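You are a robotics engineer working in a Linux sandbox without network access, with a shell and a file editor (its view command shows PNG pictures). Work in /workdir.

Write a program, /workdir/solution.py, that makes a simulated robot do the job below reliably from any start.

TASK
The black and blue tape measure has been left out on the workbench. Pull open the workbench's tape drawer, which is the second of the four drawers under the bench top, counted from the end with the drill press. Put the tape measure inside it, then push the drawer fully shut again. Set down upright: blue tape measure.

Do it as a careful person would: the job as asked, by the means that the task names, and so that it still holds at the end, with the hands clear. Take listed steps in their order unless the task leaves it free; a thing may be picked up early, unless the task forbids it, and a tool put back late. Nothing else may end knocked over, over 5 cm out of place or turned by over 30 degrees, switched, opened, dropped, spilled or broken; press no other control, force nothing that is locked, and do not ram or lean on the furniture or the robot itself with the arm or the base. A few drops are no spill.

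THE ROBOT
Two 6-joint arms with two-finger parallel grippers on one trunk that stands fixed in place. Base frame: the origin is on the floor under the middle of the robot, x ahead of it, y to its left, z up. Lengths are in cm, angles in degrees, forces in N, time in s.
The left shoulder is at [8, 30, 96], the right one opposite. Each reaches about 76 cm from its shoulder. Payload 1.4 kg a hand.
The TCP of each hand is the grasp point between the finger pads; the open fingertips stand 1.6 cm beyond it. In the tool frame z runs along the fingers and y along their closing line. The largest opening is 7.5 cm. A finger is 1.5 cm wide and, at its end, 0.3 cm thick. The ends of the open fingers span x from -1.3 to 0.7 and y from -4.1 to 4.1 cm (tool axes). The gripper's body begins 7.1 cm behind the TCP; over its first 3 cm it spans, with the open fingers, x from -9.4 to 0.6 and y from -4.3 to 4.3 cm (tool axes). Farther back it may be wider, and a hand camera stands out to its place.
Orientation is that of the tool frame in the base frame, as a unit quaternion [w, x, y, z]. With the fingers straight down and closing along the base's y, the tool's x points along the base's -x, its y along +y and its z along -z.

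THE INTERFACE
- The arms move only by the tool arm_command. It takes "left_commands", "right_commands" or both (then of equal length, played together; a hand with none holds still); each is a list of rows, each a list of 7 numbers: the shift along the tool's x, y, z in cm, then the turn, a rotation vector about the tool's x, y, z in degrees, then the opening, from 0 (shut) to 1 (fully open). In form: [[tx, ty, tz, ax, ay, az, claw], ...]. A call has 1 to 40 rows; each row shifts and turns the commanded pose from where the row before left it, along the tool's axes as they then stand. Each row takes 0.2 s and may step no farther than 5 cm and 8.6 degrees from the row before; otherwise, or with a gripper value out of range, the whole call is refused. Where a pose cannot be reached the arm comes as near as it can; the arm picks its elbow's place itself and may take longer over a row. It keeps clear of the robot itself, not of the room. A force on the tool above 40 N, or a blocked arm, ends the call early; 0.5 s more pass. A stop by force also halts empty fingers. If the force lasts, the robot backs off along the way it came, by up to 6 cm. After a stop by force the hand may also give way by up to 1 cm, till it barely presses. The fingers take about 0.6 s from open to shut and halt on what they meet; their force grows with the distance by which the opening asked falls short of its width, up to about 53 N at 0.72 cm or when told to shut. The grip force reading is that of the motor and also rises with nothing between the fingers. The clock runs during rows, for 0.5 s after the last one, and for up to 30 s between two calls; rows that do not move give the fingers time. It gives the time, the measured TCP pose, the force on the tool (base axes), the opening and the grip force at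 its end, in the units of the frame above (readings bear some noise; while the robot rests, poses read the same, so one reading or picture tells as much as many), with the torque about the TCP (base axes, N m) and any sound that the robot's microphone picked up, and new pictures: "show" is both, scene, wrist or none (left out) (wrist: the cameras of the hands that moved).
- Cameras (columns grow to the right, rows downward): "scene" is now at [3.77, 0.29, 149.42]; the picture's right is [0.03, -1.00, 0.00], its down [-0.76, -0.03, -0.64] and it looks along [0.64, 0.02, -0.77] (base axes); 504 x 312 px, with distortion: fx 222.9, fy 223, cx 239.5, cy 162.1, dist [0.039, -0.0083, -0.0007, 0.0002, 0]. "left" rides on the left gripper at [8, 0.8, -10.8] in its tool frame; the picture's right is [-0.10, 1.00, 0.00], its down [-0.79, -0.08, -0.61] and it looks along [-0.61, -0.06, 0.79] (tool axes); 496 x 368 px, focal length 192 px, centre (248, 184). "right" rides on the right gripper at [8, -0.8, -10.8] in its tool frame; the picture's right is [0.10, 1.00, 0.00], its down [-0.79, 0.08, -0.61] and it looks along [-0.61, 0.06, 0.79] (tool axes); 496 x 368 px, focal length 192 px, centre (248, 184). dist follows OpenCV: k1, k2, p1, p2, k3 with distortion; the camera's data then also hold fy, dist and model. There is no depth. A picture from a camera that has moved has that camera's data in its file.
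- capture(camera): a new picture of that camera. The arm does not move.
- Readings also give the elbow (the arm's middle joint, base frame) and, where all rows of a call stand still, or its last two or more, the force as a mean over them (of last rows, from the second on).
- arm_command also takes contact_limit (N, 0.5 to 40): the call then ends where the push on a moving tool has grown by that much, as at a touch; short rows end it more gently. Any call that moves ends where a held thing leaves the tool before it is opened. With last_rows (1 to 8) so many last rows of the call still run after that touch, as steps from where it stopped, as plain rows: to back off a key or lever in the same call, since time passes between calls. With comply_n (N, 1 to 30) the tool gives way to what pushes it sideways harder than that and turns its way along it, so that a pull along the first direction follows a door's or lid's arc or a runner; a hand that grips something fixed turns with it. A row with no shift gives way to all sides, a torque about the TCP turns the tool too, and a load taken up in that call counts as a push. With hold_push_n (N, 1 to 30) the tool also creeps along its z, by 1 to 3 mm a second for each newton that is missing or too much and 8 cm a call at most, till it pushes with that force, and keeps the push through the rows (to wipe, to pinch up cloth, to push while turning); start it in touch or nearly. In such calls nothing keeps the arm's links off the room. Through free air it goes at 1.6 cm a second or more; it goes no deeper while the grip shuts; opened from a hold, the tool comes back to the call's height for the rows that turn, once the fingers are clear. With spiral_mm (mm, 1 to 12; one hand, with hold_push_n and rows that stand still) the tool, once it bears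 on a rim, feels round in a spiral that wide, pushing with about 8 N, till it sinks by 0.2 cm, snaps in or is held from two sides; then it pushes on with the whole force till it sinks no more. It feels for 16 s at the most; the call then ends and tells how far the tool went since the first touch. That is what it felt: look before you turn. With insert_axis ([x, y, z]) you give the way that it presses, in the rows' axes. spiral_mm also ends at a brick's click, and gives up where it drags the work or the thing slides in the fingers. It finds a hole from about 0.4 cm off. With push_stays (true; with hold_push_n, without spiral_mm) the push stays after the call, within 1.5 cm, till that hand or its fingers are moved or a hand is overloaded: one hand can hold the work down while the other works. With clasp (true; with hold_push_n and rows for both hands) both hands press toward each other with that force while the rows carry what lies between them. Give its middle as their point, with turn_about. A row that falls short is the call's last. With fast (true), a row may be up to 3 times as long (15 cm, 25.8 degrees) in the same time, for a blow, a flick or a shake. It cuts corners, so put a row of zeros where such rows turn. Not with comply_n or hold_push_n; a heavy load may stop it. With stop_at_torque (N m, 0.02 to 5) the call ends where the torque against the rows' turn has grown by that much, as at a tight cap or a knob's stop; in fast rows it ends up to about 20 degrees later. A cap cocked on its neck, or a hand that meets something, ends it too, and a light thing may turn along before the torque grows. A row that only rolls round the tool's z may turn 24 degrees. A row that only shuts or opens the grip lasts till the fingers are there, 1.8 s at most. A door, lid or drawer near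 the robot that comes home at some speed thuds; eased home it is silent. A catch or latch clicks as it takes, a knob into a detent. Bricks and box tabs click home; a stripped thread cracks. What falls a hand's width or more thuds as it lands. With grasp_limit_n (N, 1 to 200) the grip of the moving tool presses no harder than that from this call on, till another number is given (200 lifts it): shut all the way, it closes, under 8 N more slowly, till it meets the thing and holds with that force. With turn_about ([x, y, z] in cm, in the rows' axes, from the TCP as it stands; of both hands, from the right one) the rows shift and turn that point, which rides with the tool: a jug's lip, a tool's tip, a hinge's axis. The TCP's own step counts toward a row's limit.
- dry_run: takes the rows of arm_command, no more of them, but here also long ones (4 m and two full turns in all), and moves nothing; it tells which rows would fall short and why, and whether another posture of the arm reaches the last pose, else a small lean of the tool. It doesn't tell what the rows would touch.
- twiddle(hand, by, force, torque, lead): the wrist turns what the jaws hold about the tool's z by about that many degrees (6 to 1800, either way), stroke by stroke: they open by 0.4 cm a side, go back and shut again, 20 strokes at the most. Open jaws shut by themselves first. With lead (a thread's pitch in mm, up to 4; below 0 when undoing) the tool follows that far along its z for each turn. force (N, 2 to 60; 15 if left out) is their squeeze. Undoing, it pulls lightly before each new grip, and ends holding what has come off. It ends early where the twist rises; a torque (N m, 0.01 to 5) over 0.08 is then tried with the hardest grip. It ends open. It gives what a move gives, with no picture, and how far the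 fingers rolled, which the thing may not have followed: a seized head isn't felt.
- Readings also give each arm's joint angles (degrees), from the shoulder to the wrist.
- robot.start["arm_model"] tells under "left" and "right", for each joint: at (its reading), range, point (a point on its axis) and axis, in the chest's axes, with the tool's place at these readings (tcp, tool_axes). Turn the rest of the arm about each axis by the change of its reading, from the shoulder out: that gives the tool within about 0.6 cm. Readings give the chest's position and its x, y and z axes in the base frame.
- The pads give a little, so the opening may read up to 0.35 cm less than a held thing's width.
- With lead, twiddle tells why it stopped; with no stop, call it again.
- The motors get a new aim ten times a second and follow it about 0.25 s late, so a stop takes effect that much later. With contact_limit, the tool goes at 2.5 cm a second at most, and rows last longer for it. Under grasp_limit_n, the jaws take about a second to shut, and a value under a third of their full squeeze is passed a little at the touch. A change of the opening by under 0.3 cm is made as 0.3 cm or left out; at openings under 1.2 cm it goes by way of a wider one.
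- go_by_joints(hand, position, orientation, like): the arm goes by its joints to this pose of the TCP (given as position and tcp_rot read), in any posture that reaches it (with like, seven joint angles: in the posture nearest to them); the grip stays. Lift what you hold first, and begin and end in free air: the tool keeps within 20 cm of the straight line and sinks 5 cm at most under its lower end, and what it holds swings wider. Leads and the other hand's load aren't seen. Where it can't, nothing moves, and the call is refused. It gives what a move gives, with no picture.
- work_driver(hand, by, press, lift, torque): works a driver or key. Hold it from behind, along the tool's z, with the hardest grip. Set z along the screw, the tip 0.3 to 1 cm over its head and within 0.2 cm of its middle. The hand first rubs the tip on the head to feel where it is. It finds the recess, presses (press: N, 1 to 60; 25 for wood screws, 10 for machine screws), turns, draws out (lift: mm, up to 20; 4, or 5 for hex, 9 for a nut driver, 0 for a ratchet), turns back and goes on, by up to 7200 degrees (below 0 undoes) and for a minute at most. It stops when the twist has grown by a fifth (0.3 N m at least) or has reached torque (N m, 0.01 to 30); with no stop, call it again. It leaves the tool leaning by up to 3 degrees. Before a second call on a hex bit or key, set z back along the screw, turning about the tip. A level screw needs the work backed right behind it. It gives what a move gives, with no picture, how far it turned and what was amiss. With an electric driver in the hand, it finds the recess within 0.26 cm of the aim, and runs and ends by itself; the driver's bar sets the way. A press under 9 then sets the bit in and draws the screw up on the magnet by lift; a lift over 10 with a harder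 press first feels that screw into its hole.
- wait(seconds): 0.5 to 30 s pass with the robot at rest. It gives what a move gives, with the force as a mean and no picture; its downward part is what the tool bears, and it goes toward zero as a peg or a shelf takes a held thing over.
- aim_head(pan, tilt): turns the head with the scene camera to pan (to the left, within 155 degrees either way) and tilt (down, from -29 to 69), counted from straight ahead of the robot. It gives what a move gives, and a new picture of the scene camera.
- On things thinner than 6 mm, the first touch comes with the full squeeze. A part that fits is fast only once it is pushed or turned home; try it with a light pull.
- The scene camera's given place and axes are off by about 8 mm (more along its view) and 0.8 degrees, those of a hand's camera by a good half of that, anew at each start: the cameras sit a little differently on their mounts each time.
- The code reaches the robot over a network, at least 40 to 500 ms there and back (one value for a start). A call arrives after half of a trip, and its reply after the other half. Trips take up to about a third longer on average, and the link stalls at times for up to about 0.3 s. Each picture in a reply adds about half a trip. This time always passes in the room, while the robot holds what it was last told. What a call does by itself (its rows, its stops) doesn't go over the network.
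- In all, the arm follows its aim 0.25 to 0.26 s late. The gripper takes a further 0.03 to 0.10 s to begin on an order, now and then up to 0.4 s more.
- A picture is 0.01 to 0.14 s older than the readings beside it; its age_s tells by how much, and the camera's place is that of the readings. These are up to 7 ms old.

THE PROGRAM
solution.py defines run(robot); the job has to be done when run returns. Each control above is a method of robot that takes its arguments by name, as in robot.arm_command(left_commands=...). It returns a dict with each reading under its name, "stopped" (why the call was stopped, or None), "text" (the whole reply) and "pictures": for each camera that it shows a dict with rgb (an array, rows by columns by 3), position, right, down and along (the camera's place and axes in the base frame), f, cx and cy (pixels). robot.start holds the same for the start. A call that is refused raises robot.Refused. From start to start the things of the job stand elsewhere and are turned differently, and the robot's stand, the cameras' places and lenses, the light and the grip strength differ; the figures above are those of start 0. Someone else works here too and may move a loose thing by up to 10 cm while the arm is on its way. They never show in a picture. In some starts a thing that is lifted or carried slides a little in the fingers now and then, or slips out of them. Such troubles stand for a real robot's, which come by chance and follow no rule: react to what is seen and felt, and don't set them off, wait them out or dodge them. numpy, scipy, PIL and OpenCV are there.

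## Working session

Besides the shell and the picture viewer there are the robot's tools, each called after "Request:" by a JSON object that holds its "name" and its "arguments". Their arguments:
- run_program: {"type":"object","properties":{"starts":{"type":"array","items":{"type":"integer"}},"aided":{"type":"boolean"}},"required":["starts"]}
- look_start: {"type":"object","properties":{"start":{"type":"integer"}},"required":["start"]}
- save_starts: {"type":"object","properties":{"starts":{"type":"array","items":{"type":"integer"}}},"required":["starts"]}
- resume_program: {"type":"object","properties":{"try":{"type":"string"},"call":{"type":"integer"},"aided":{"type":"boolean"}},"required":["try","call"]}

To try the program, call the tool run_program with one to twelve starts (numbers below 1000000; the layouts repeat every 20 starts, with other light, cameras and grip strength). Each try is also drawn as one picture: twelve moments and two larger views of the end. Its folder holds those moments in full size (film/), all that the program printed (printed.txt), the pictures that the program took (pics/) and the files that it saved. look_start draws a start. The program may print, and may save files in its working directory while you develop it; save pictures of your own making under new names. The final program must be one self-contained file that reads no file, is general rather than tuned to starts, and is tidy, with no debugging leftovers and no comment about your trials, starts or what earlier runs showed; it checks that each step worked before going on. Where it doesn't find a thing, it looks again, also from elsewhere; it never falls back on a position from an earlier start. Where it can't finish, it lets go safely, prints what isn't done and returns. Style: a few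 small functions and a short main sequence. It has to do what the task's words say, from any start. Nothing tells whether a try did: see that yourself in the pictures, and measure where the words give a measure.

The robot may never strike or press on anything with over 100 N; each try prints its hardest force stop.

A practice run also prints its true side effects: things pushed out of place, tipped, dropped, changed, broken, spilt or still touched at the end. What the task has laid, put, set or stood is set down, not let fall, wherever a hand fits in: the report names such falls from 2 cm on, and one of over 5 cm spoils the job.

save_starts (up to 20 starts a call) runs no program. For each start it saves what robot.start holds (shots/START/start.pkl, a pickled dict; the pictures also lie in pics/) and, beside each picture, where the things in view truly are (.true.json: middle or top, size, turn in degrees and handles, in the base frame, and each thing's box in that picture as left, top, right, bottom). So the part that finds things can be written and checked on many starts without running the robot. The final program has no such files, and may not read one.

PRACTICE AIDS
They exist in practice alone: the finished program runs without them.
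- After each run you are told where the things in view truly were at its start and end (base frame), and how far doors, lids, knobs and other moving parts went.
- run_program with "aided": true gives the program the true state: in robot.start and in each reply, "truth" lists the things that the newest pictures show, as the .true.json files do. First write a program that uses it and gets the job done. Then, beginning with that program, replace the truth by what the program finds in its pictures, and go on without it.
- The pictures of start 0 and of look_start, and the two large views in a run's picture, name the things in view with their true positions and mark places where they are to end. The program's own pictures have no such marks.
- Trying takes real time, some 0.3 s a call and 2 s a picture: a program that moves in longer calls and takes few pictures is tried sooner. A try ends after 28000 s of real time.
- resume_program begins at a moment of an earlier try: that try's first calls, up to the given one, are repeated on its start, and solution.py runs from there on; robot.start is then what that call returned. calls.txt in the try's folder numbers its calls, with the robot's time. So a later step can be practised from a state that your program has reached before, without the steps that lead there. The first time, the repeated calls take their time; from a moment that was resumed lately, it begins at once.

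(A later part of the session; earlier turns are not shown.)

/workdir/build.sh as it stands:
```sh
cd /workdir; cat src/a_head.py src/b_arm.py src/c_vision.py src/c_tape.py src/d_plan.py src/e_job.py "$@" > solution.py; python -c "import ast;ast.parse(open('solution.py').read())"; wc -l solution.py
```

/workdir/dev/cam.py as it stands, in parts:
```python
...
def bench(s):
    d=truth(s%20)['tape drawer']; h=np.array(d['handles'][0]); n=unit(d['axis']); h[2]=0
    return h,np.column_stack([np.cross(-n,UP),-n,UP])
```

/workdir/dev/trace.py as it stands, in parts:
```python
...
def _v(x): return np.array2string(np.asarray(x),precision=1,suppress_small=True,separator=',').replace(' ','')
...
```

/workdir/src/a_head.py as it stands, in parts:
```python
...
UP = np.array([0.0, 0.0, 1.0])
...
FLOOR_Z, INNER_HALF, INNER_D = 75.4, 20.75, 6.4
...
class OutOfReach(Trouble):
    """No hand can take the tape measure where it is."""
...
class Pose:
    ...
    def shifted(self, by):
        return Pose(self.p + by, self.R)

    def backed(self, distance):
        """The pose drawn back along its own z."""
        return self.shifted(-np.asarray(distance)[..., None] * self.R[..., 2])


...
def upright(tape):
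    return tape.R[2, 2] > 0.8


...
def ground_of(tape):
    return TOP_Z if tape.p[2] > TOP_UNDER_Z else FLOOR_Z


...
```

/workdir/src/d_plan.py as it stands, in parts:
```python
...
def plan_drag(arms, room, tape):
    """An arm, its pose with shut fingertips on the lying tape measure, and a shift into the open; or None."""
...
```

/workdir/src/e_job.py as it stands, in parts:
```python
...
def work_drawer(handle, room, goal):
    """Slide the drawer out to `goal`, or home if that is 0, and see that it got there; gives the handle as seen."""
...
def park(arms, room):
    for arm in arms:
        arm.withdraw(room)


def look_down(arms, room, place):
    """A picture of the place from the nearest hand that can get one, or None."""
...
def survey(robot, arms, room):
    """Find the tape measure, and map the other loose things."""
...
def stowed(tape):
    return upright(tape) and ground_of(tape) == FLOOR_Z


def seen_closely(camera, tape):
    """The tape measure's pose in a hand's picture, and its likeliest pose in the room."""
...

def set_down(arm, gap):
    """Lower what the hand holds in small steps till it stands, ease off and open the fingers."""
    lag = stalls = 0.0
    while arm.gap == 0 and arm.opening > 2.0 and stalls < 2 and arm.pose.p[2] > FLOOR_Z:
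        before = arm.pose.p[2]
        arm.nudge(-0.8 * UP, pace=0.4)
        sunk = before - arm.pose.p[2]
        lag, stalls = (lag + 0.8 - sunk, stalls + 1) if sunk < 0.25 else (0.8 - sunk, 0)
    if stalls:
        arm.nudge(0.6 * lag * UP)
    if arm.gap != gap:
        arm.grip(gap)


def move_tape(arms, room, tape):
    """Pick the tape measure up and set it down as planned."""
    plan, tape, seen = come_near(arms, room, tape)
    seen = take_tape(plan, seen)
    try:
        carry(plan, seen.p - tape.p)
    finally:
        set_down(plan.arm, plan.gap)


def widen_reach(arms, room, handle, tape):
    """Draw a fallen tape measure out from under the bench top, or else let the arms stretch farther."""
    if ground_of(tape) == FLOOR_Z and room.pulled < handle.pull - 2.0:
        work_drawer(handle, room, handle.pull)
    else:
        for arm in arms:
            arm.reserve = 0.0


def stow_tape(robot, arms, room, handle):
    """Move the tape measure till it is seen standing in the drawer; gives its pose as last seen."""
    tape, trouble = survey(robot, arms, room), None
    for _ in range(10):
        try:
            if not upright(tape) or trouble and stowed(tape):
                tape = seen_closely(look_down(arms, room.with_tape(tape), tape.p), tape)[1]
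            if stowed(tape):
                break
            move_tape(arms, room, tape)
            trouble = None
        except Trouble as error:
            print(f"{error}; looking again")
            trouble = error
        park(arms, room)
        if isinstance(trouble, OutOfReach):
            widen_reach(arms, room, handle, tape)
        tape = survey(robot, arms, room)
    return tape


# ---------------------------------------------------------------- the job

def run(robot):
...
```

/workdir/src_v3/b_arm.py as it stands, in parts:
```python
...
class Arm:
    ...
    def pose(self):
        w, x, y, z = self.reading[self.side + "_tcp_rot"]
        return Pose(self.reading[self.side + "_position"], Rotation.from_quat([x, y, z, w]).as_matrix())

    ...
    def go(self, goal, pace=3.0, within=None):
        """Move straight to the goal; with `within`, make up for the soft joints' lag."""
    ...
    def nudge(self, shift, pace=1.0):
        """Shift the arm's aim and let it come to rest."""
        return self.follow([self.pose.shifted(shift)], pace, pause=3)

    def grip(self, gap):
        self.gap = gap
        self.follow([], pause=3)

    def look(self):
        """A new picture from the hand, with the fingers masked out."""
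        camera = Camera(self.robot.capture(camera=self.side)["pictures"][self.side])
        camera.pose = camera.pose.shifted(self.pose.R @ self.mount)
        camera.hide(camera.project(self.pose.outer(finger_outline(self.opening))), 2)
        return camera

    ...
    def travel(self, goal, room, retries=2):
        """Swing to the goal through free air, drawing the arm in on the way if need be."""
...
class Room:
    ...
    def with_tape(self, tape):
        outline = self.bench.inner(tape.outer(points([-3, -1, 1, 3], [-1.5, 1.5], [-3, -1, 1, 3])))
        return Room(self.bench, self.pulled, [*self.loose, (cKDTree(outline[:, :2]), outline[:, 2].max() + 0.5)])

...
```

```bash
cd /workdir; python - <<'E'
import re
s=open('src/e_job.py').read()
old=s[s.index('def set_down(arm, gap):'):s.index('def move_tape(')]
new='''def lower(arm):
    """Lower the hand in small steps till it bears on something or loses its load; gives its aim's lead."""
    lead, stalls, opening = 0.0, 0, arm.opening
    while stalls < 2 and arm.opening > opening - 1.0 and arm.pose.p[2] > FLOOR_Z:
        before = arm.pose.p[2]
        arm.nudge(-0.8 * UP, pace=0.4)
        sunk = before - arm.pose.p[2]
        lead, stalls = (lead + 0.8 - sunk, stalls + 1) if sunk < 0.25 else (0.8 - sunk, 0)
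    return lead


def set_down(arm, gap):
    """Lower what the hand still holds till it stands, ease off and open the fingers."""
    if arm.opening > 2.0:
        arm.nudge(0.6 * lower(arm) * UP)
    arm.grip(gap)


'''
s=s.replace(old,new)
old=s[s.index('def widen_reach('):s.index('def stow_tape(')]
new='''def drag_tape(room, tape, arm, touch, shift):
    """Press the shut fingertips on the lying tape measure and slide it along the drawer's floor."""
    arm.gap = 0.0
    arm.travel(touch.backed(9.0), room.with_tape(tape))
    touch = touch.shifted(seen_closely(arm.look(), tape)[0].p - tape.p)
    arm.go(touch.backed(3.0), pace=1.5)
    arm.go(touch.shifted(1.2 * UP), pace=1.0, within=0.5)
    lower(arm)
    arm.nudge(shift)
    arm.nudge(4.0 * UP)


def widen_reach(arms, room, handle, tape):
    """Bring a fallen tape measure into the open, or else let the arms stretch farther."""
    fallen = ground_of(tape) == FLOOR_Z
    drag = fallen and plan_drag(arms, room, tape)
    if drag:
        drag_tape(room, tape, *drag)
    elif fallen and room.pulled < handle.pull - 2.0:
        work_drawer(handle, room, handle.pull)
    else:
        for arm in arms:
            arm.reserve = 0.0


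'''
s=s.replace(old,new)
old=s[s.index('def stow_tape('):s.index('# ---------------------------------------------------------------- the job')]
new='''def stow_tape(robot, arms, room, handle):
    """Move the tape measure till it is seen standing in the drawer; gives its pose as last seen."""
    tape, trouble = survey(robot, arms, room), None
    for _ in range(12):
        try:
            if not upright(tape) or trouble and stowed(tape):
                tape = seen_closely(look_down(arms, room.with_tape(tape), tape.p), tape)[1]
            if stowed(tape):
                break
            if isinstance(trouble, OutOfReach):
                widen_reach(arms, room, handle, tape)
            else:
                move_tape(arms, room, tape)
            trouble = None
        except Trouble as error:
            print(f"{error}; looking again")
            trouble = error
        park(arms, room)
        tape = survey(robot, arms, room)
    return tape


'''
s=s.replace(old,new)
open('src/e_job.py','w').write(s)
E
cat > dev/tip2.py <<'E'

# ---- development harness: force one drag of a lying tape measure
_sd=set_down
def set_down(arm,gap):
    if arm.gap==0: _sd(arm,gap)
_mt=move_tape; _D=[0]
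def move_tape(arms,room,tape):
    if not upright(tape) and ground_of(tape)==FLOOR_Z and not _D[0]:
        _D[0]=1; raise OutOfReach('forced')
    _mt(arms,room,tape)
_dt=drag_tape
def drag_tape(room,tape,arm,touch,shift):
    print('DRAG',arm.side,'tilt%.0f'%np.degrees(np.arccos(-touch.R[2,2])),'shift b',_v(shift@room.bench.R)); _dt(room,tape,arm,touch,shift)
_lw=lower
def lower(arm):
    r=_lw(arm); print('lower lead %.1f z %.1f F'%(r,arm.pose.p[2]),_v(arm.force)); return r
E
sh build.sh dev/trace.py dev/tip.py dev/tip2.py
```

```text
1351 solution.py
```

Request:
{"name": "run_program", "arguments": {"starts": [15,18,1,3,7,10], "aided": true}}

```text
start 15: the program ran to its end; ended at 574 s after 262 calls; force stops 0; side effects: none; picture: runs/028_start15/film.png
truly, at the start (base frame, cm): tape drawer middle [75.4, -19.9, 77.7], slid to 0.0 (shut 0.0, open 33.0); tape measure middle [58.7, -19.1, 93.3], turned -45.0 degrees; pine block middle [44.9, -33.6, 91.9], turned -135.0 degrees; pine block middle [49.9, -38.5, 91.9], turned -135.0 degrees; pine block middle [54.8, -43.5, 91.9], turned -135.0 degrees; rag drawer middle [41.8, -53.5, 77.7], slid to 0.0 (shut 0.0, open 33.0)
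truly, at the end (base frame, cm): tape drawer middle [53.3, 2.2, 77.7], slid to 31.3 (shut 0.0, open 33.0); tape measure middle [48.3, -7.5, 78.7], turned -45.0 degrees; tape drawer compartment top [55.5, 0.0, 75.4], turned -135.0 degrees; chuck guard middle [39.6, -58.0, 117.5], turned to 100.0 degrees (shut 0.0, open 100.0); pine block middle [44.9, -33.6, 91.9], turned -135.0 degrees; pine block middle [49.9, -38.5, 91.9], turned -135.0 degrees; drill chuck middle [42.8, -69.7, 116.1], turned to 0.0 degrees (shut 0.0, open 360.0); pine block middle [54.8, -43.5, 91.9], turned -135.0 degrees; drill quill middle [42.8, -69.7, 120.9], slid to -0.0 (shut 0.0, open 5.5); rag drawer middle [41.8, -53.5, 77.7], slid to 0.0 (shut 0.0, open 33.0)
truly, parts that move: tape drawer slides from 0 (shut) to 330 (open) mm: 0 at the start, 0 to 313 on the way, 313 at the end; rag drawer slides from 0 (shut) to 330 (open) mm: 0 at the start, 0 to 0 on the way, 0 at the end; chuck guard turns from 0 (shut) to 100 (open) degrees: 100 at the start, 100 to 100 on the way, 100 at the end; drill chuck turns from 0 (shut) to 360 (open) degrees: 0 at the start, 0 to 0 on the way, 0 at the end; drill switch turns from 0 (shut) to 50 (open) degrees: -0 at the start, -0 to -0 on the way, -0 at the end; drill quill slides from 0 (shut) to 55 (open) mm: -0 at the start, -0 to -0 on the way, -0 at the end; drill speed dial turns from 0 (shut) to 120 (open) degrees: -0 at the start, -0 to -0 on the way, -0 at the end; drill feed handle turns from 0 (shut) to 100 (open) degrees: -0 at the start, -0 to -0 on the way, -0 at the end
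.5, -14.8, 77.0] 70.0 90
F 1.97 [58.3,-13.5,78.5] +y y71
DRAWER 32.0
S [53.6,-10.7,77.] +y y72 b[8.9,0.9,77.]
  true [53.9, -11.2, 77.0] 70.0 90
F 2.06 [55.,-9.8,77.5] +y y67
the tape measure cannot be reached; looking again
S [53.6,-10.7,77.] +y y72 b[8.9,0.9,77.]
  true [53.9, -11.2, 77.0] 70.0 90
F 2.07 [54.9,-9.7,77.5] +y y70
DRAG right tilt20 shift b [-0.9,-8.9,0.]
F 1.91 [54.4,-9.8,77.8] +y y67
lower lead 1.5 z 80.6 F [1.,2.9,6.6]
S [50.3,-5.6,77.] +y y84 b[7.5,-5.,77.]
  true [50.6, -6.1, 77.0] 83.0 90
F 1.98 [51.7,-4.6,77.8] +y y83
the tape measure cannot be reached; looking again
S [50.4,-5.6,77.] +y y85 b[7.5,-5.,77.]
  true [50.6, -6.1, 77.0] 83.0 90
F 2.00 [51.8,-4.6,77.8] +y y80
DRAG right tilt10 shift b [0.5,-3.,0.]
F 1.96 [51.1,-4.4,77.4] +y y84
lower lead 1.7 z 80.6 F [1.3,1.6,7.4]
S [49.8,-5.1,77.] +y y87 b[7.6,-5.7,77.]
  true [50.1, -5.7, 77.0] 89.0 90
F 1.99 [51.1,-4.2,77.8] +y y89
P right 7.9 tilt26 goal [57.3,-23.,91.6] +y y-150 b[15.,12.2,91.6]
F 2.06 [51.2,-4.8,77.3] +y y88
T 1.89 [-0.3,0.4,0.3]
T 1.89 [-0.2,-0.2,-0.]
a fingertip landed on the tape measure; looking again
S [49.8,-5.1,77.] +y y86 b[7.6,-5.7,77.]
  true [50.1, -5.7, 77.0] 89.0 90
F 2.00 [51.2,-4.1,77.8] +y y88
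P right 7.7 tilt26 goal [57.3,-23.,91.6] +y y-150 b[15.,12.2,91.6]
F 2.08 [51.2,-4.9,77.2] +y y88
T 1.89 [-0.2,0.3,0.3]
T 1.91 [-0.2,-0.1,0.]
a fingertip landed on the tape measure; looking again
S [49.8,-5.1,77.] +y y87 b[7.6,-5.7,77.]
  true [50.1, -5.7, 77.0] 89.0 90
F 2.01 [51.3,-4.1,77.7] +y y88
P right 7.7 tilt26 goal [57.3,-23.,91.6] +y y-150 b[15.,12.2,91.6]
F 2.04 [51.2,-4.8,77.3] +y y88
T 1.91 [-0.3,0.3,0.1]
T 1.88 [-0.1,-0.1,0.2]
grip 6.99
lower lead 1.0 z 93.5 F [9.2,0.7,3.6]
down [56.5,-23.1,94.3]
S [55.9,-23.1,91.6] +y y-153 b[16.1,11.3,91.6]
  true [56.3, -23.3, 91.6] -158.0 90
F 1.95 [56.9,-29.4,92.3] +y y-158
P right 15.9 tilt28 goal [57.3,-23.,93.3] +z y45 b[15.,12.2,93.3]
F 1.97 [56.1,-29.3,92.3] +y y-158
T 1.72 [0.1,-0.3,0.1]
T 1.70 [-0.1,-0.2,-0.2]
grip 7.14
lower lead 1.4 z 94.2 F [0.6,0.6,2.3]
down [57.7,-22.5,94.4]
S [58.4,-23.,93.3] +z y47 b[14.2,13.,93.3]
  true [58.4, -23.4, 93.3] 45.0 1
P right 16.4 tilt36 goal [47.6,-6.4,78.8] +z y-45 b[10.,-6.4,78.8]
F 1.41 [58.4,-23.3,94.2] +z y57
T 1.22 [-0.1,-0.7,0.2]
T 1.28 [0.2,0.6,-0.4]
grip 3.19
lower lead 1.8 z 80.0 F [1.1,2.6,6.6]
down [48.2,-6.3,79.9]
S [48.1,-7.3,78.8] +z y-42 b[10.3,-5.3,78.8]
  true [48.3, -7.5, 78.7] -45.0 1
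DRAWER 0.0
Done: the tape measure stands in the shut drawer.

start 18: the program ran to its end; ended at 569 s after 284 calls; force stops 0; side effects: tape measure was dropped, not set down; tape measure was let fall 10 cm into its place; picture: runs/028_start18/film.png
truly, at the start (base frame, cm): tape drawer middle [71.9, -30.5, 77.7], slid to 0.0 (shut 0.0, open 33.0); tape measure middle [51.5, -31.8, 93.3], turned -48.0 degrees; pine block middle [41.4, -44.2, 91.9], turned -135.0 degrees; pine block middle [46.3, -49.1, 91.9], turned -135.0 degrees; pine block middle [51.3, -54.1, 91.9], turned -135.0 degrees; rag drawer middle [38.3, -64.1, 77.7], slid to 0.0 (shut 0.0, open 33.0)
truly, at the end (base frame, cm): tape drawer middle [53.4, -12.0, 77.7], slid to 26.21 (shut 0.0, open 33.0); tape measure middle [40.2, -18.7, 78.7], turned 43.0 degrees; tape drawer compartment top [55.5, -14.2, 75.4], turned -135.0 degrees; pine block middle [41.4, -44.2, 91.9], turned -135.0 degrees; pine block middle [46.3, -49.1, 91.9], turned -135.0 degrees; chuck guard middle [36.1, -68.6, 117.5], turned to 100.0 degrees (shut 0.0, open 100.0); pine block middle [51.3, -54.1, 91.9], turned -135.0 degrees; rag drawer middle [38.3, -64.1, 77.7], slid to 0.0 (shut 0.0, open 33.0); drill chuck middle [39.2, -80.3, 116.1], turned to 0.0 degrees (shut 0.0, open 360.0); drill quill middle [39.2, -80.3, 120.9], slid to -0.0 (shut 0.0, open 5.5)
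truly, parts that move: tape drawer slides from 0 (shut) to 330 (open) mm: 0 at the start, 0 to 262.2 on the way, 262.1 at the end; rag drawer slides from 0 (shut) to 330 (open) mm: 0 at the start, 0 to 0 on the way, 0 at the end; chuck guard turns from 0 (shut) to 100 (open) degrees: 100 at the start, 100 to 100 on the way, 100 at the end; drill switch turns from 0 (shut) to 50 (open) degrees: -0 at the start, -0 to -0 on the way, -0 at the end; drill chuck turns from 0 (shut) to 360 (open) degrees: 0 at the start, 0 to 0 on the way, 0 at the end; drill quill slides from 0 (shut) to 55 (open) mm: -0 at the start, -0 to -0 on the way, -0 at the end; ultrasonic bath timer knob turns from 0 (shut) to 270 (open) degrees: 0 at the start, 0 to 0 on the way, 0 at the end; ultrasonic bath power button slides from 0 (shut) to 2 (open) mm: -0 at the start, -0 to -0 on the way, -0 at the end
ed: stopped in row 3 (right hand): the arm was blocked (hand on something outside); the commanded pose is now the measured one
the hand met something on its way to the tape measure; looking again
S [42.6,-18.6,77.] +y y104 b[11.5,-6.3,77.]
  true [43.6, -18.6, 77.0] 103.0 90
F 1.98 [43.9,-17.5,77.4] +y y102
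P right 10.9 tilt12 goal [53.1,-30.1,93.3] +z y44 b[12.,9.2,93.3]
F 1.92 [43.8,-17.5,77.1] +y y102
T 1.67 [-0.2,-0.3,0.3]
T 1.73 [0.1,-0.2,-0.2]
a fingertip landed on the tape measure; looking again
S [42.6,-18.6,77.] +y y103 b[11.5,-6.3,77.]
  true [43.6, -18.6, 77.0] 103.0 90
F 1.97 [43.9,-17.5,77.4] +y y102
P right 10.9 tilt12 goal [53.1,-30.1,93.3] +z y44 b[12.,9.2,93.3]
F 1.94 [43.8,-17.5,77.2] +y y103
T 1.71 [-0.2,-0.4,0.2]
right arm stopped: stopped in row 4 (right hand): the arm was blocked (hand on something outside); the commanded pose is now the measured one
the hand met something on its way to the tape measure; looking again
S [42.6,-18.6,77.] +y y101 b[11.5,-6.3,77.]
  true [43.6, -18.6, 77.0] 103.0 90
F 1.98 [44.,-17.6,77.3] +y y102
P right 10.9 tilt12 goal [53.1,-30.1,93.3] +z y44 b[12.,9.2,93.3]
F 1.89 [43.7,-17.6,77.3] +y y102
T 1.70 [-0.1,-0.2,-0.]
T 1.70 [-0.1,-0.2,-0.2]
a fingertip landed on the tape measure; looking again
S [42.5,-18.8,77.] +y y106 b[11.7,-6.3,77.]
  true [43.5, -18.7, 77.0] 104.0 90
F 1.97 [43.7,-17.7,77.4] +y y103
P right 10.9 tilt12 goal [53.1,-30.1,93.3] +z y44 b[12.,9.2,93.3]
F 1.90 [43.4,-17.7,77.2] +y y103
T 1.70 [0.1,-0.3,0.1]
T 1.65 [-0.2,-0.2,0.]
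grip 7.28
right arm stopped: stopped in row 5 (right hand): the held thing left the tool; the commanded pose is now the measured one
down [39.4,-19.4,93.5]
the tape measure slipped out of the fingers; looking again
S [40.,-20.,77.] +y y-55 b[14.3,-7.2,77.]
  true [41.1, -19.3, 77.0] 130.0 90
F 1.96 [41.4,-18.2,76.8] +y y129
P right 12.6 tilt12 goal [50.9,-32.2,93.3] +z y44 b[15.,9.2,93.3]
F 1.88 [41.,-18.2,76.9] +y y127
T 1.67 [-0.1,-0.3,0.4]
T 1.68 [-0.1,-0.1,-0.1]
grip 7.14
lower lead 1.8 z 94.4 F [-0.5,0.6,3.6]
down [51.2,-32.,94.3]
S [50.9,-32.6,93.3] +z y47 b[15.3,9.4,93.3]
  true [51.9, -32.5, 93.3] 46.0 1
P right 15.7 tilt16 goal [39.1,-18.6,78.8] +z y44 b[14.,-8.8,78.8]
F 1.80 [52.,-32.4,94.5] +z y48
T 1.59 [-0.1,-0.2,0.1]
T 1.50 [-0.1,-0.,-0.5]
grip 3.20
lower lead 1.9 z 80.1 F [-4.1,-2.2,11.5]
down [39.9,-18.3,80.2]
S [39.4,-18.7,78.8] +z y45 b[13.8,-8.5,78.8]
  true [40.2, -18.7, 78.7] 43.0 1
DRAWER 0.0
Done: the tape measure stands in the shut drawer.

start 1: the program ran to its end; ended at 422 s after 219 calls; force stops 0; side effects: none; picture: runs/028_start1/film.png
truly, at the start (base frame, cm): tape drawer middle [75.4, -27.0, 77.7], slid to 0.0 (shut 0.0, open 33.0); tape measure middle [55.5, -26.6, 93.3], turned -154.0 degrees; pine block middle [44.9, -40.7, 91.9], turned -135.0 degrees; pine block middle [49.9, -45.6, 91.9], turned -135.0 degrees; pine block middle [54.8, -50.6, 91.9], turned -135.0 degrees; rag drawer middle [41.8, -60.6, 77.7], slid to 0.0 (shut 0.0, open 33.0)
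truly, at the end (base frame, cm): tape drawer middle [56.4, -7.9, 77.7], slid to 26.96 (shut 0.0, open 33.0); tape measure middle [46.0, -14.1, 78.7], turned 164.0 degrees; tape drawer compartment top [58.5, -10.1, 75.4], turned -135.0 degrees; chuck guard middle [39.6, -65.1, 117.5], turned to 100.0 degrees (shut 0.0, open 100.0); pine block middle [44.9, -40.7, 91.9], turned -135.0 degrees; pine block middle [49.9, -45.6, 91.9], turned -135.0 degrees; pine block middle [54.8, -50.6, 91.9], turned -135.0 degrees; drill switch middle [38.3, -72.3, 128.4], turned to -0.0 degrees (shut 0.0, open 50.0); drill chuck middle [42.8, -76.7, 116.1], turned to 0.0 degrees (shut 0.0, open 360.0); drill quill middle [42.8, -76.7, 120.9], slid to -0.0 (shut 0.0, open 5.5); rag drawer middle [41.8, -60.6, 77.7], slid to 0.0 (shut 0.0, open 33.0); drill speed dial middle [51.7, -76.3, 129.0], turned to -0.0 degrees (shut 0.0, open 120.0)
truly, parts that move: tape drawer slides from 0 (shut) to 330 (open) mm: 0 at the start, 0 to 269.6 on the way, 269.6 at the end; rag drawer slides from 0 (shut) to 330 (open) mm: 0 at the start, 0 to 0 on the way, 0 at the end; chuck guard turns from 0 (shut) to 100 (open) degrees: 100 at the start, 100 to 100 on the way, 100 at the end; drill switch turns from 0 (shut) to 50 (open) degrees: -0 at the start, -0 to -0 on the way, -0 at the end; drill chuck turns from 0 (shut) to 360 (open) degrees: 0 at the start, 0 to 0 on the way, 0 at the end; drill quill slides from 0 (shut) to 55 (open) mm: -0 at the start, -0 to -0 on the way, -0 at the end; drill speed dial turns from 0 (shut) to 120 (open) degrees: -0 at the start, -0 to -0 on the way, -0 at the end; ultrasonic bath timer knob turns from 0 (shut) to 270 (open) degrees: 0 at the start, 0 to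 0 on the way, 0 at the end
.9,77.]
  true [50.9, -26.0, 77.0] 164.0 90
F 1.81 [51.,-26.9,77.] -y y160
DRAG right tilt35 shift b [-4.7,-12.9,-0.]
F 1.79 [52.1,-25.7,76.6] +z y131
lower lead 2.0 z 79.8 F [-3.4,-0.3,8.1]
S [45.,-15.4,77.] +y y78 b[12.3,-7.1,77.]
  true [45.6, -14.9, 77.0] 166.0 90
F 2.09 [46.1,-14.9,75.6] -y y164
P right 12.1 tilt24 goal [61.1,-26.5,91.6] -y y151 b[9.,12.2,91.6]
F 2.07 [46.3,-15.5,75.6] -y y167
T 2.00 [0.4,0.2,0.2]
T 1.95 [0.,-0.1,0.]
grip 6.61
lower lead 1.5 z 92.0 F [6.7,1.3,5.3]
down [60.5,-26.6,92.4]
S [59.,-26.3,91.6] +y y68 b[10.4,10.5,91.6]
  true [59.4, -26.1, 91.6] 149.0 90
F 2.16 [60.3,-25.5,90.] -y y147
P right 14.6 tilt40 goal [59.,-24.4,93.3] +z y-149 b[9.,9.2,93.3]
F 2.17 [59.5,-24.9,90.] -y y147
T 1.68 [-0.2,-0.1,0.7]
T 1.57 [0.1,0.5,-0.1]
the hand missed the tape measure; looking again
S [64.2,-26.4,91.6] +y y-111 b[6.8,14.4,91.6]
  true [65.2, -26.0, 91.6] 149.0 90
F 2.13 [66.6,-25.4,89.9] -y y147
P right 13.4 tilt48 goal [59.1,-28.6,93.3] +z y-149 b[12.,12.2,93.3]
F 2.13 [65.1,-24.9,90.] -y y146
T 1.94 [0.1,-0.2,0.8]
T 1.77 [0.1,0.3,0.]
grip 7.39
right arm stopped: stopped in row 8 (right hand): the held thing left the tool; the commanded pose is now the measured one
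down [58.9,-25.1,94.5]
the tape measure slipped out of the fingers; looking again
S [59.6,-29.1,91.6] +y y-118 b[12.,13.,91.6]
  true [60.7, -28.7, 91.6] 141.0 90
F 2.16 [61.3,-27.8,90.3] -y y139
P right 14.6 tilt28 goal [59.1,-28.6,93.3] +z y-149 b[12.,12.2,93.3]
F 2.12 [60.6,-28.7,89.4] -y y142
T 1.94 [0.2,0.2,0.3]
T 1.84 [-0.1,0.3,0.1]
grip 7.28
lower lead 1.5 z 94.4 F [4.1,2.3,1.7]
down [58.6,-28.1,94.5]
S [57.4,-28.6,93.3] +z y-149 b[13.1,11.,93.3]
  true [58.4, -28.2, 93.3] -151.0 1
P right 15.2 tilt28 goal [45.1,-15.,78.7] +z y166 b[12.,-7.3,78.7]
F 1.86 [58.9,-27.1,91.9] +z y-152
T 1.87 [-0.1,-0.3,0.4]
T 1.79 [0.,-0.1,0.1]
grip 3.19
right arm stopped: stopped in row 6 (right hand): the held thing left the tool; the commanded pose is now the measured one
down [54.9,-23.,98.5]
the tape measure slipped out of the fingers; looking again
S [54.9,-25.5,93.3] +z y-157 b[12.7,7.,93.3]
  true [55.9, -25.1, 93.3] -159.0 1
P right 15.3 tilt24 goal [45.1,-15.,78.7] +z y166 b[12.,-7.3,78.7]
F 1.85 [56.3,-24.3,91.8] +z y-160
T 1.88 [-0.2,-0.3,0.7]
T 1.79 [0.,-0.1,0.]
grip 3.16
lower lead 1.5 z 78.3 F [-2.4,-0.8,6.8]
down [46.3,-14.8,78.3]
S [44.7,-14.6,78.8] +z y150 b[12.,-7.9,78.7]
  true [46.0, -14.1, 78.7] 164.0 1
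DRAWER 0.0
Done: the tape measure stands in the shut drawer.

start 3: the program ran to its end; ended at 388 s after 183 calls; force stops 0; side effects: none; picture: runs/028_start3/film.png
truly, at the start (base frame, cm): tape drawer middle [68.4, -27.0, 77.7], slid to 0.0 (shut 0.0, open 33.0); tape measure middle [52.7, -26.5, 93.3], turned 176.0 degrees; pine block middle [37.8, -40.7, 91.9], turned -135.0 degrees; pine block middle [42.8, -45.6, 91.9], turned -135.0 degrees; pine block middle [47.7, -50.6, 91.9], turned -135.0 degrees; rag drawer middle [34.8, -60.6, 77.7], slid to 0.0 (shut 0.0, open 33.0)
truly, at the end (base frame, cm): tape drawer middle [49.7, -8.3, 77.7], slid to 26.42 (shut 0.0, open 33.0); tape measure middle [38.5, -14.5, 78.7], turned -131.0 degrees; tape drawer compartment top [51.9, -10.5, 75.4], turned -135.0 degrees; pine block middle [37.8, -40.7, 91.9], turned -135.0 degrees; chuck guard middle [32.6, -65.1, 117.5], turned to 100.0 degrees (shut 0.0, open 100.0); pine block middle [42.8, -45.6, 91.9], turned -135.0 degrees; pine block middle [47.7, -50.6, 91.9], turned -135.0 degrees; drill chuck middle [35.7, -76.7, 116.1], turned to 0.0 degrees (shut 0.0, open 360.0); drill quill middle [35.7, -76.7, 120.9], slid to -0.0 (shut 0.0, open 5.5); rag drawer middle [34.8, -60.6, 77.7], slid to 0.0 (shut 0.0, open 33.0); drill speed dial middle [44.6, -76.3, 129.0], turned to -0.0 degrees (shut 0.0, open 120.0)
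truly, parts that move: tape drawer slides from 0 (shut) to 330 (open) mm: 0 at the start, 0 to 264.2 on the way, 264.2 at the end; rag drawer slides from 0 (shut) to 330 (open) mm: 0 at the start, 0 to 0 on the way, 0 at the end; chuck guard turns from 0 (shut) to 100 (open) degrees: 100 at the start, 100 to 100 on the way, 100 at the end; drill chuck turns from 0 (shut) to 360 (open) degrees: 0 at the start, 0 to 0 on the way, 0 at the end; drill quill slides from 0 (shut) to 55 (open) mm: -0 at the start, -0 to -0 on the way, -0 at the end; drill speed dial turns from 0 (shut) to 120 (open) degrees: -0 at the start, -0 to -0 on the way, -0 at the end; drill switch turns from 0 (shut) to 50 (open) degrees: -0 at the start, -0 to -0 on the way, -0 at the end; ultrasonic bath timer knob turns from 0 (shut) to 270 (open) degrees: 0 at the start, 0 to 0 on the way, 0 at the end
DRAWER 27.0
S [52.2,-26.,93.3] +z y178 b[11.,10.6,93.3]
  true [52.7, -26.5, 93.3] 176.0 1
P right 15.7 tilt16 goal [37.7,-12.7,78.7] +z y165 b[12.,-9.,78.7]
F 1.87 [51.7,-26.9,92.6] +z y170
T 1.99 [0.,-0.,0.7]
T 1.96 [0.2,0.1,-0.]
grip 3.18
TIPPED 89 True
S [48.2,-21.7,77.] -y y-60 b[10.8,4.7,77.]
  true [48.1, -22.0, 77.0] -70.0 90
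F 2.15 [48.2,-23.6,76.3] -y y-72
forced; looking again
S [48.2,-21.7,77.] -y y-59 b[10.8,4.7,77.]
  true [48.1, -22.0, 77.0] -70.0 90
F 2.11 [48.2,-23.7,76.2] -y y-72
DRAG left tilt40 shift b [-0.8,-12.7,-0.]
F 1.89 [48.,-21.5,77.3] -y y-72
lower lead 1.6 z 80.1 F [-0.4,0.5,4.3]
S [47.7,-20.7,77.] -y y-58 b[10.6,3.6,77.]
  true [47.5, -21.0, 77.0] -69.0 90
F 2.16 [47.6,-22.7,75.7] -y y-73
the tape measure cannot be reached; looking again
S [47.7,-20.7,77.] -y y-58 b[10.6,3.6,77.]
  true [47.5, -21.0, 77.0] -69.0 90
F 2.16 [47.5,-22.4,75.7] -y y-71
DRAG left tilt35 shift b [-0.6,-11.6,-0.]
F 2.03 [47.2,-20.9,77.] -y y-71
lower lead 2.0 z 80.1 F [-1.9,2.8,4.9]
S [41.,-12.9,77.] -y y-58 b[9.8,-6.7,77.]
  true [40.6, -13.2, 77.0] -67.0 90
F 2.11 [40.8,-14.5,76.1] -y y-69
P right 11.0 tilt12 goal [52.7,-23.6,93.3] +z y-135 b[9.,9.2,93.3]
F 2.13 [40.6,-14.5,77.] -y y-69
T 1.94 [0.,0.2,0.4]
T 1.87 [0.1,0.1,0.2]
a fingertip landed on the tape measure; looking again
S [40.4,-13.,77.] -y y-54 b[10.3,-7.,77.]
  true [40.1, -13.4, 77.0] -62.0 90
F 2.14 [40.4,-14.6,76.2] -y y-64
P right 12.6 tilt12 goal [52.7,-23.6,93.3] +z y-135 b[9.,9.2,93.3]
F 2.13 [40.,-14.7,76.9] -y y-64
T 1.92 [0.1,0.3,0.5]
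T 1.96 [0.1,0.1,0.]
grip 7.14
lower lead 1.7 z 92.9 F [-0.5,0.5,3.3]
down [53.,-23.3,92.9]
S [51.7,-22.7,93.3] +z y-134 b[9.,7.8,93.3]
  true [52.2, -23.0, 93.3] -134.0 1
P right 15.7 tilt16 goal [37.7,-15.6,78.7] +z y-135 b[14.,-7.,78.7]
F 1.90 [51.1,-23.5,92.4] +z y-134
T 1.79 [0.4,-0.1,0.4]
T 1.76 [0.2,-0.1,0.2]
grip 3.18
lower lead 1.7 z 78.7 F [-3.2,-1.4,12.8]
down [38.8,-15.2,78.8]
S [38.3,-14.3,78.8] +z y-133 b[12.7,-7.5,78.7]
  true [38.5, -14.5, 78.7] -131.0 1
DRAWER 0.0
Done: the tape measure stands in the shut drawer.

start 7: the program ran to its end; ended at 322 s after 125 calls; force stops 0; side effects: tape measure tipped; tape measure was dropped, not set down; picture: runs/028_start7/film.png
truly, at the start (base frame, cm): tape drawer middle [71.9, -23.5, 77.7], slid to 0.0 (shut 0.0, open 33.0); tape measure middle [54.9, -22.9, 93.3], turned -12.0 degrees; pine block middle [41.4, -37.1, 91.9], turned -135.0 degrees; pine block middle [46.3, -42.1, 91.9], turned -135.0 degrees; pine block middle [51.3, -47.0, 91.9], turned -135.0 degrees; rag drawer middle [38.3, -57.0, 77.7], slid to 0.0 (shut 0.0, open 33.0)
truly, at the end (base frame, cm): tape drawer middle [53.2, -4.7, 77.7], slid to 26.48 (shut 0.0, open 33.0); tape measure middle [15.6, -10.0, 6.2], turned -16.0 degrees; tape drawer compartment top [55.3, -6.9, 75.4], turned -135.0 degrees; pine block middle [41.4, -37.1, 91.9], turned -135.0 degrees; chuck guard middle [36.1, -61.5, 117.5], turned to 100.0 degrees (shut 0.0, open 100.0); pine block middle [46.3, -42.1, 91.9], turned -135.0 degrees; pine block middle [51.3, -47.0, 91.9], turned -135.0 degrees; drill chuck middle [39.2, -73.2, 116.1], turned to 0.0 degrees (shut 0.0, open 360.0); rag drawer middle [38.3, -57.0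, 77.7], slid to 0.0 (shut 0.0, open 33.0); drill quill middle [39.2, -73.2, 120.9], slid to -0.0 (shut 0.0, open 5.5)
truly, parts that move: tape drawer slides from 0 (shut) to 330 (open) mm: 0 at the start, 0 to 264.8 on the way, 264.8 at the end; rag drawer slides from 0 (shut) to 330 (open) mm: 0 at the start, 0 to 0 on the way, 0 at the end; chuck guard turns from 0 (shut) to 100 (open) degrees: 100 at the start, 100 to 100 on the way, 100 at the end; drill chuck turns from 0 (shut) to 360 (open) degrees: 0 at the start, 0 to 0 on the way, 0 at the end; drill quill slides from 0 (shut) to 55 (open) mm: -0 at the start, -0 to -0 on the way, -0 at the end; drill switch turns from 0 (shut) to 50 (open) degrees: -0 at the start, -0 to -0 on the way, -0 at the end; ultrasonic bath timer knob turns from 0 (shut) to 270 (open) degrees: 0 at the start, 0 to 0 on the way, 0 at the end; ultrasonic bath power button slides from 0 (shut) to 2 (open) mm: -0 at the start, -0 to -0 on the way, -0 at the end
DRAWER 27.0
S [54.6,-23.3,93.3] +z y-8 b[11.6,10.2,93.3]
  true [54.9, -22.9, 93.3] -12.0 1
P right 15.4 tilt24 goal [41.9,-11.4,78.8] +z y-15 b[12.,-7.2,78.8]
F 1.84 [56.1,-22.4,94.9] +z y-12
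T 2.01 [-0.3,0.2,0.1]
T 2.02 [-0.2,-0.4,-0.4]
grip 3.16
TIPPED 89 True
S [37.1,-61.,93.3] +z y-133 b[50.7,24.2,93.3]
  true [15.6, -10.0, 6.2] -16.0 90
the tape measure cannot be reached; looking again
S [37.2,-61.,93.3] +z y-132 b[50.7,24.2,93.3]
  true [15.6, -10.0, 6.2] -16.0 90
S [38.2,-61.6,91.6] -y y44 b[50.4,25.4,91.6]
  true [15.6, -10.0, 6.2] -16.0 90
F 1.04 [39.1,-50.9,98.1] +y y126
P right 7.7 tilt18 goal [53.7,-27.1,93.3] +z y45 b[15.,12.2,93.3]
F 0.00 [53.6,-39.8,92.9] +z y-158
the hand does not see the tape measure where it was; looking again
S [39.,-61.2,91.6] +y y-35 b[49.6,25.6,91.6]
  true [15.6, -10.0, 6.2] -16.0 90
F 1.03 [39.2,-53.1,97.2] +y y135
P right 7.9 tilt29 goal [53.7,-27.1,93.3] +z y60 b[15.,12.2,93.3]
F 1.31 [39.,-61.3,94.2] +y y48
the tape measure cannot be reached; looking again
S [39.1,-61.2,91.6] +y y-34 b[49.5,25.7,91.6]
  true [15.6, -10.0, 6.2] -16.0 90
F 0.93 [40.5,-50.5,98.5] +y y118
S [38.3,-59.9,93.3] +z y-134 b[49.1,24.2,93.3]
  true [15.6, -10.0, 6.2] -16.0 90
the tape measure cannot be reached; looking again
S [39.1,-61.1,91.6] +y y-35 b[49.4,25.7,91.6]
  true [15.6, -10.0, 6.2] -16.0 90
F 1.00 [39.5,-50.4,98.1] +y y130
S [39.2,-61.1,91.6] +y y-35 b[49.3,25.8,91.6]
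  true [15.6, -10.0, 6.2] -16.0 90
F 1.03 [39.1,-52.1,97.3] +y y129
P right 7.3 tilt25 goal [53.7,-27.1,93.3] +z y45 b[15.,12.2,93.3]
F 1.34 [38.,-59.6,94.3] -y y38
the tape measure cannot be reached; looking again
S [38.9,-61.4,91.6] +y y-35 b[49.7,25.7,91.6]
  true [15.6, -10.0, 6.2] -16.0 90
F 1.06 [39.4,-51.4,97.6] +y y135
S [39.1,-61.1,91.6] +y y-36 b[49.4,25.6,91.6]
  true [15.6, -10.0, 6.2] -16.0 90
F 0.96 [39.5,-52.8,97.2] +y y124
P right 7.0 tilt30 goal [53.7,-27.1,93.3] +z y60 b[15.,12.2,93.3]
F 1.12 [38.6,-60.6,93.8] -y y30
the tape measure cannot be reached; looking again
S [39.,-61.3,91.6] +y y-35 b[49.7,25.7,91.6]
  true [15.6, -10.0, 6.2] -16.0 90
F 1.09 [39.1,-52.7,97.3] +y y119
S [38.5,-59.8,93.3] +z y-135 b[48.9,24.3,93.3]
  true [15.6, -10.0, 6.2] -16.0 90
Stopped, because the tape measure is still on the bench top.
Not done: put the tape measure in, shut the drawer, stand the tape measure upright.

start 10: the program ran to its end; ended at 347 s after 158 calls; force stops 0; side effects: none; picture: runs/028_start10/film.png
truly, at the start (base frame, cm): tape drawer middle [71.9, -23.5, 77.7], slid to 0.0 (shut 0.0, open 33.0); tape measure middle [52.7, -25.5, 93.3], turned -71.0 degrees; pine block middle [41.4, -37.1, 91.9], turned -135.0 degrees; pine block middle [46.3, -42.1, 91.9], turned -135.0 degrees; pine block middle [51.3, -47.0, 91.9], turned -135.0 degrees; rag drawer middle [38.3, -57.0, 77.7], slid to 0.0 (shut 0.0, open 33.0)
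truly, at the end (base frame, cm): tape drawer middle [53.3, -4.9, 77.7], slid to 26.27 (shut 0.0, open 33.0); tape measure middle [39.9, -12.6, 78.7], turned 43.0 degrees; tape drawer compartment top [55.5, -7.1, 75.4], turned -135.0 degrees; chuck guard middle [36.1, -61.5, 117.5], turned to 100.0 degrees (shut 0.0, open 100.0); pine block middle [41.4, -37.1, 91.9], turned -135.0 degrees; pine block middle [46.3, -42.1, 91.9], turned -135.0 degrees; pine block middle [51.3, -47.0, 91.9], turned -135.0 degrees; drill chuck middle [39.2, -73.2, 116.1], turned to 0.0 degrees (shut 0.0, open 360.0); rag drawer middle [38.3, -57.0, 77.7], slid to 0.0 (shut 0.0, open 33.0); drill quill middle [39.2, -73.2, 120.9], slid to -0.0 (shut 0.0, open 5.5); drill speed dial middle [48.1, -72.8, 129.0], turned to 0.0 degrees (shut 0.0, open 120.0)
truly, parts that move: tape drawer slides from 0 (shut) to 330 (open) mm: 0 at the start, 0 to 262.8 on the way, 262.7 at the end; rag drawer slides from 0 (shut) to 330 (open) mm: 0 at the start, 0 to 0 on the way, 0 at the end; chuck guard turns from 0 (shut) to 100 (open) degrees: 100 at the start, 100 to 100 on the way, 100 at the end; drill chuck turns from 0 (shut) to 360 (open) degrees: 0 at the start, 0 to 0 on the way, 0 at the end; drill switch turns from 0 (shut) to 50 (open) degrees: -0 at the start, -0 to -0 on the way, -0 at the end; drill quill slides from 0 (shut) to 55 (open) mm: -0 at the start, -0 to -0 on the way, -0 at the end; drill speed dial turns from 0 (shut) to 120 (open) degrees: 0 at the start, 0 to 0 on the way, 0 at the end; ultrasonic bath timer knob turns from 0 (shut) to 270 (open) degrees: 0 at the start, 0 to 0 on the way, 0 at the end
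DRAWER 27.0
S [52.2,-26.6,93.3] +z y-74 b[15.3,10.7,93.3]
  true [52.7, -25.5, 93.3] -71.0 1
P right 14.2 tilt16 goal [40.6,-10.3,78.8] +z y-15 b[12.,-9.1,78.8]
F 2.04 [53.,-24.8,94.7] +z y-70
T 2.01 [-0.1,-0.,0.1]
T 2.03 [-0.,-0.3,-0.5]
grip 3.19
TIPPED 89 True
S [52.1,-17.9,77.] +y y101 b[9.2,4.3,77.]
  true [52.6, -17.4, 77.0] 96.0 90
F 2.01 [52.7,-15.,77.3] +y y96
forced; looking again
S [52.1,-17.8,77.] +y y100 b[9.2,4.3,77.]
  true [52.6, -17.4, 77.0] 96.0 90
F 2.03 [52.7,-15.,77.2] +y y95
DRAG left tilt40 shift b [0.8,-12.3,0.]
F 1.82 [52.6,-18.1,79.2] +y y93
lower lead 1.7 z 81.3 F [-0.2,0.4,4.3]
S [44.4,-10.9,77.] -y y-152 b[9.8,-6.,77.]
  true [45.2, -9.9, 77.0] 122.0 90
F 1.97 [45.,-7.7,77.8] +y y123
P right 10.8 tilt4 goal [53.5,-27.5,91.6] +y y-150 b[15.,12.2,91.6]
F 1.89 [45.,-7.8,77.4] +y y123
T 1.65 [-0.,-0.5,0.1]
T 1.65 [0.,-0.2,-0.]
grip 7.31
lower lead 1.3 z 92.0 F [7.1,1.6,3.3]
down [52.2,-27.5,92.3]
S [51.5,-28.3,91.6] +y y-162 b[17.1,11.3,91.6]
  true [52.3, -27.5, 91.6] -165.0 90
F 2.07 [52.8,-26.8,92.7] +y y-164
P right 17.4 tilt28 goal [53.5,-27.5,93.3] +z y60 b[15.,12.2,93.3]
F 1.99 [51.6,-26.5,91.2] +y y-163
T 1.84 [0.1,-0.3,0.2]
T 1.77 [-0.,-0.3,-0.1]
grip 7.10
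lower lead 1.4 z 94.8 F [-0.5,0.6,2.]
down [53.9,-27.1,94.9]
S [53.9,-27.8,93.3] +z y58 b[15.,12.7,93.3]
  true [54.5, -27.3, 93.3] 58.0 1
P right 15.1 tilt24 goal [39.2,-11.7,78.8] +z y45 b[14.,-9.1,78.8]
F 1.95 [54.5,-26.6,94.9] +z y60
T 1.69 [0.1,-0.8,-0.1]
T 1.52 [-0.,-0.2,-0.5]
grip 3.16
lower lead 2.0 z 80.4 F [-3.1,-1.6,14.3]
down [39.8,-11.6,80.2]
S [39.6,-13.,78.8] +z y48 b[14.6,-7.9,78.8]
  true [39.9, -12.6, 78.7] 43.0 1
DRAWER 0.0
Done: the tape measure stands in the shut drawer.
```

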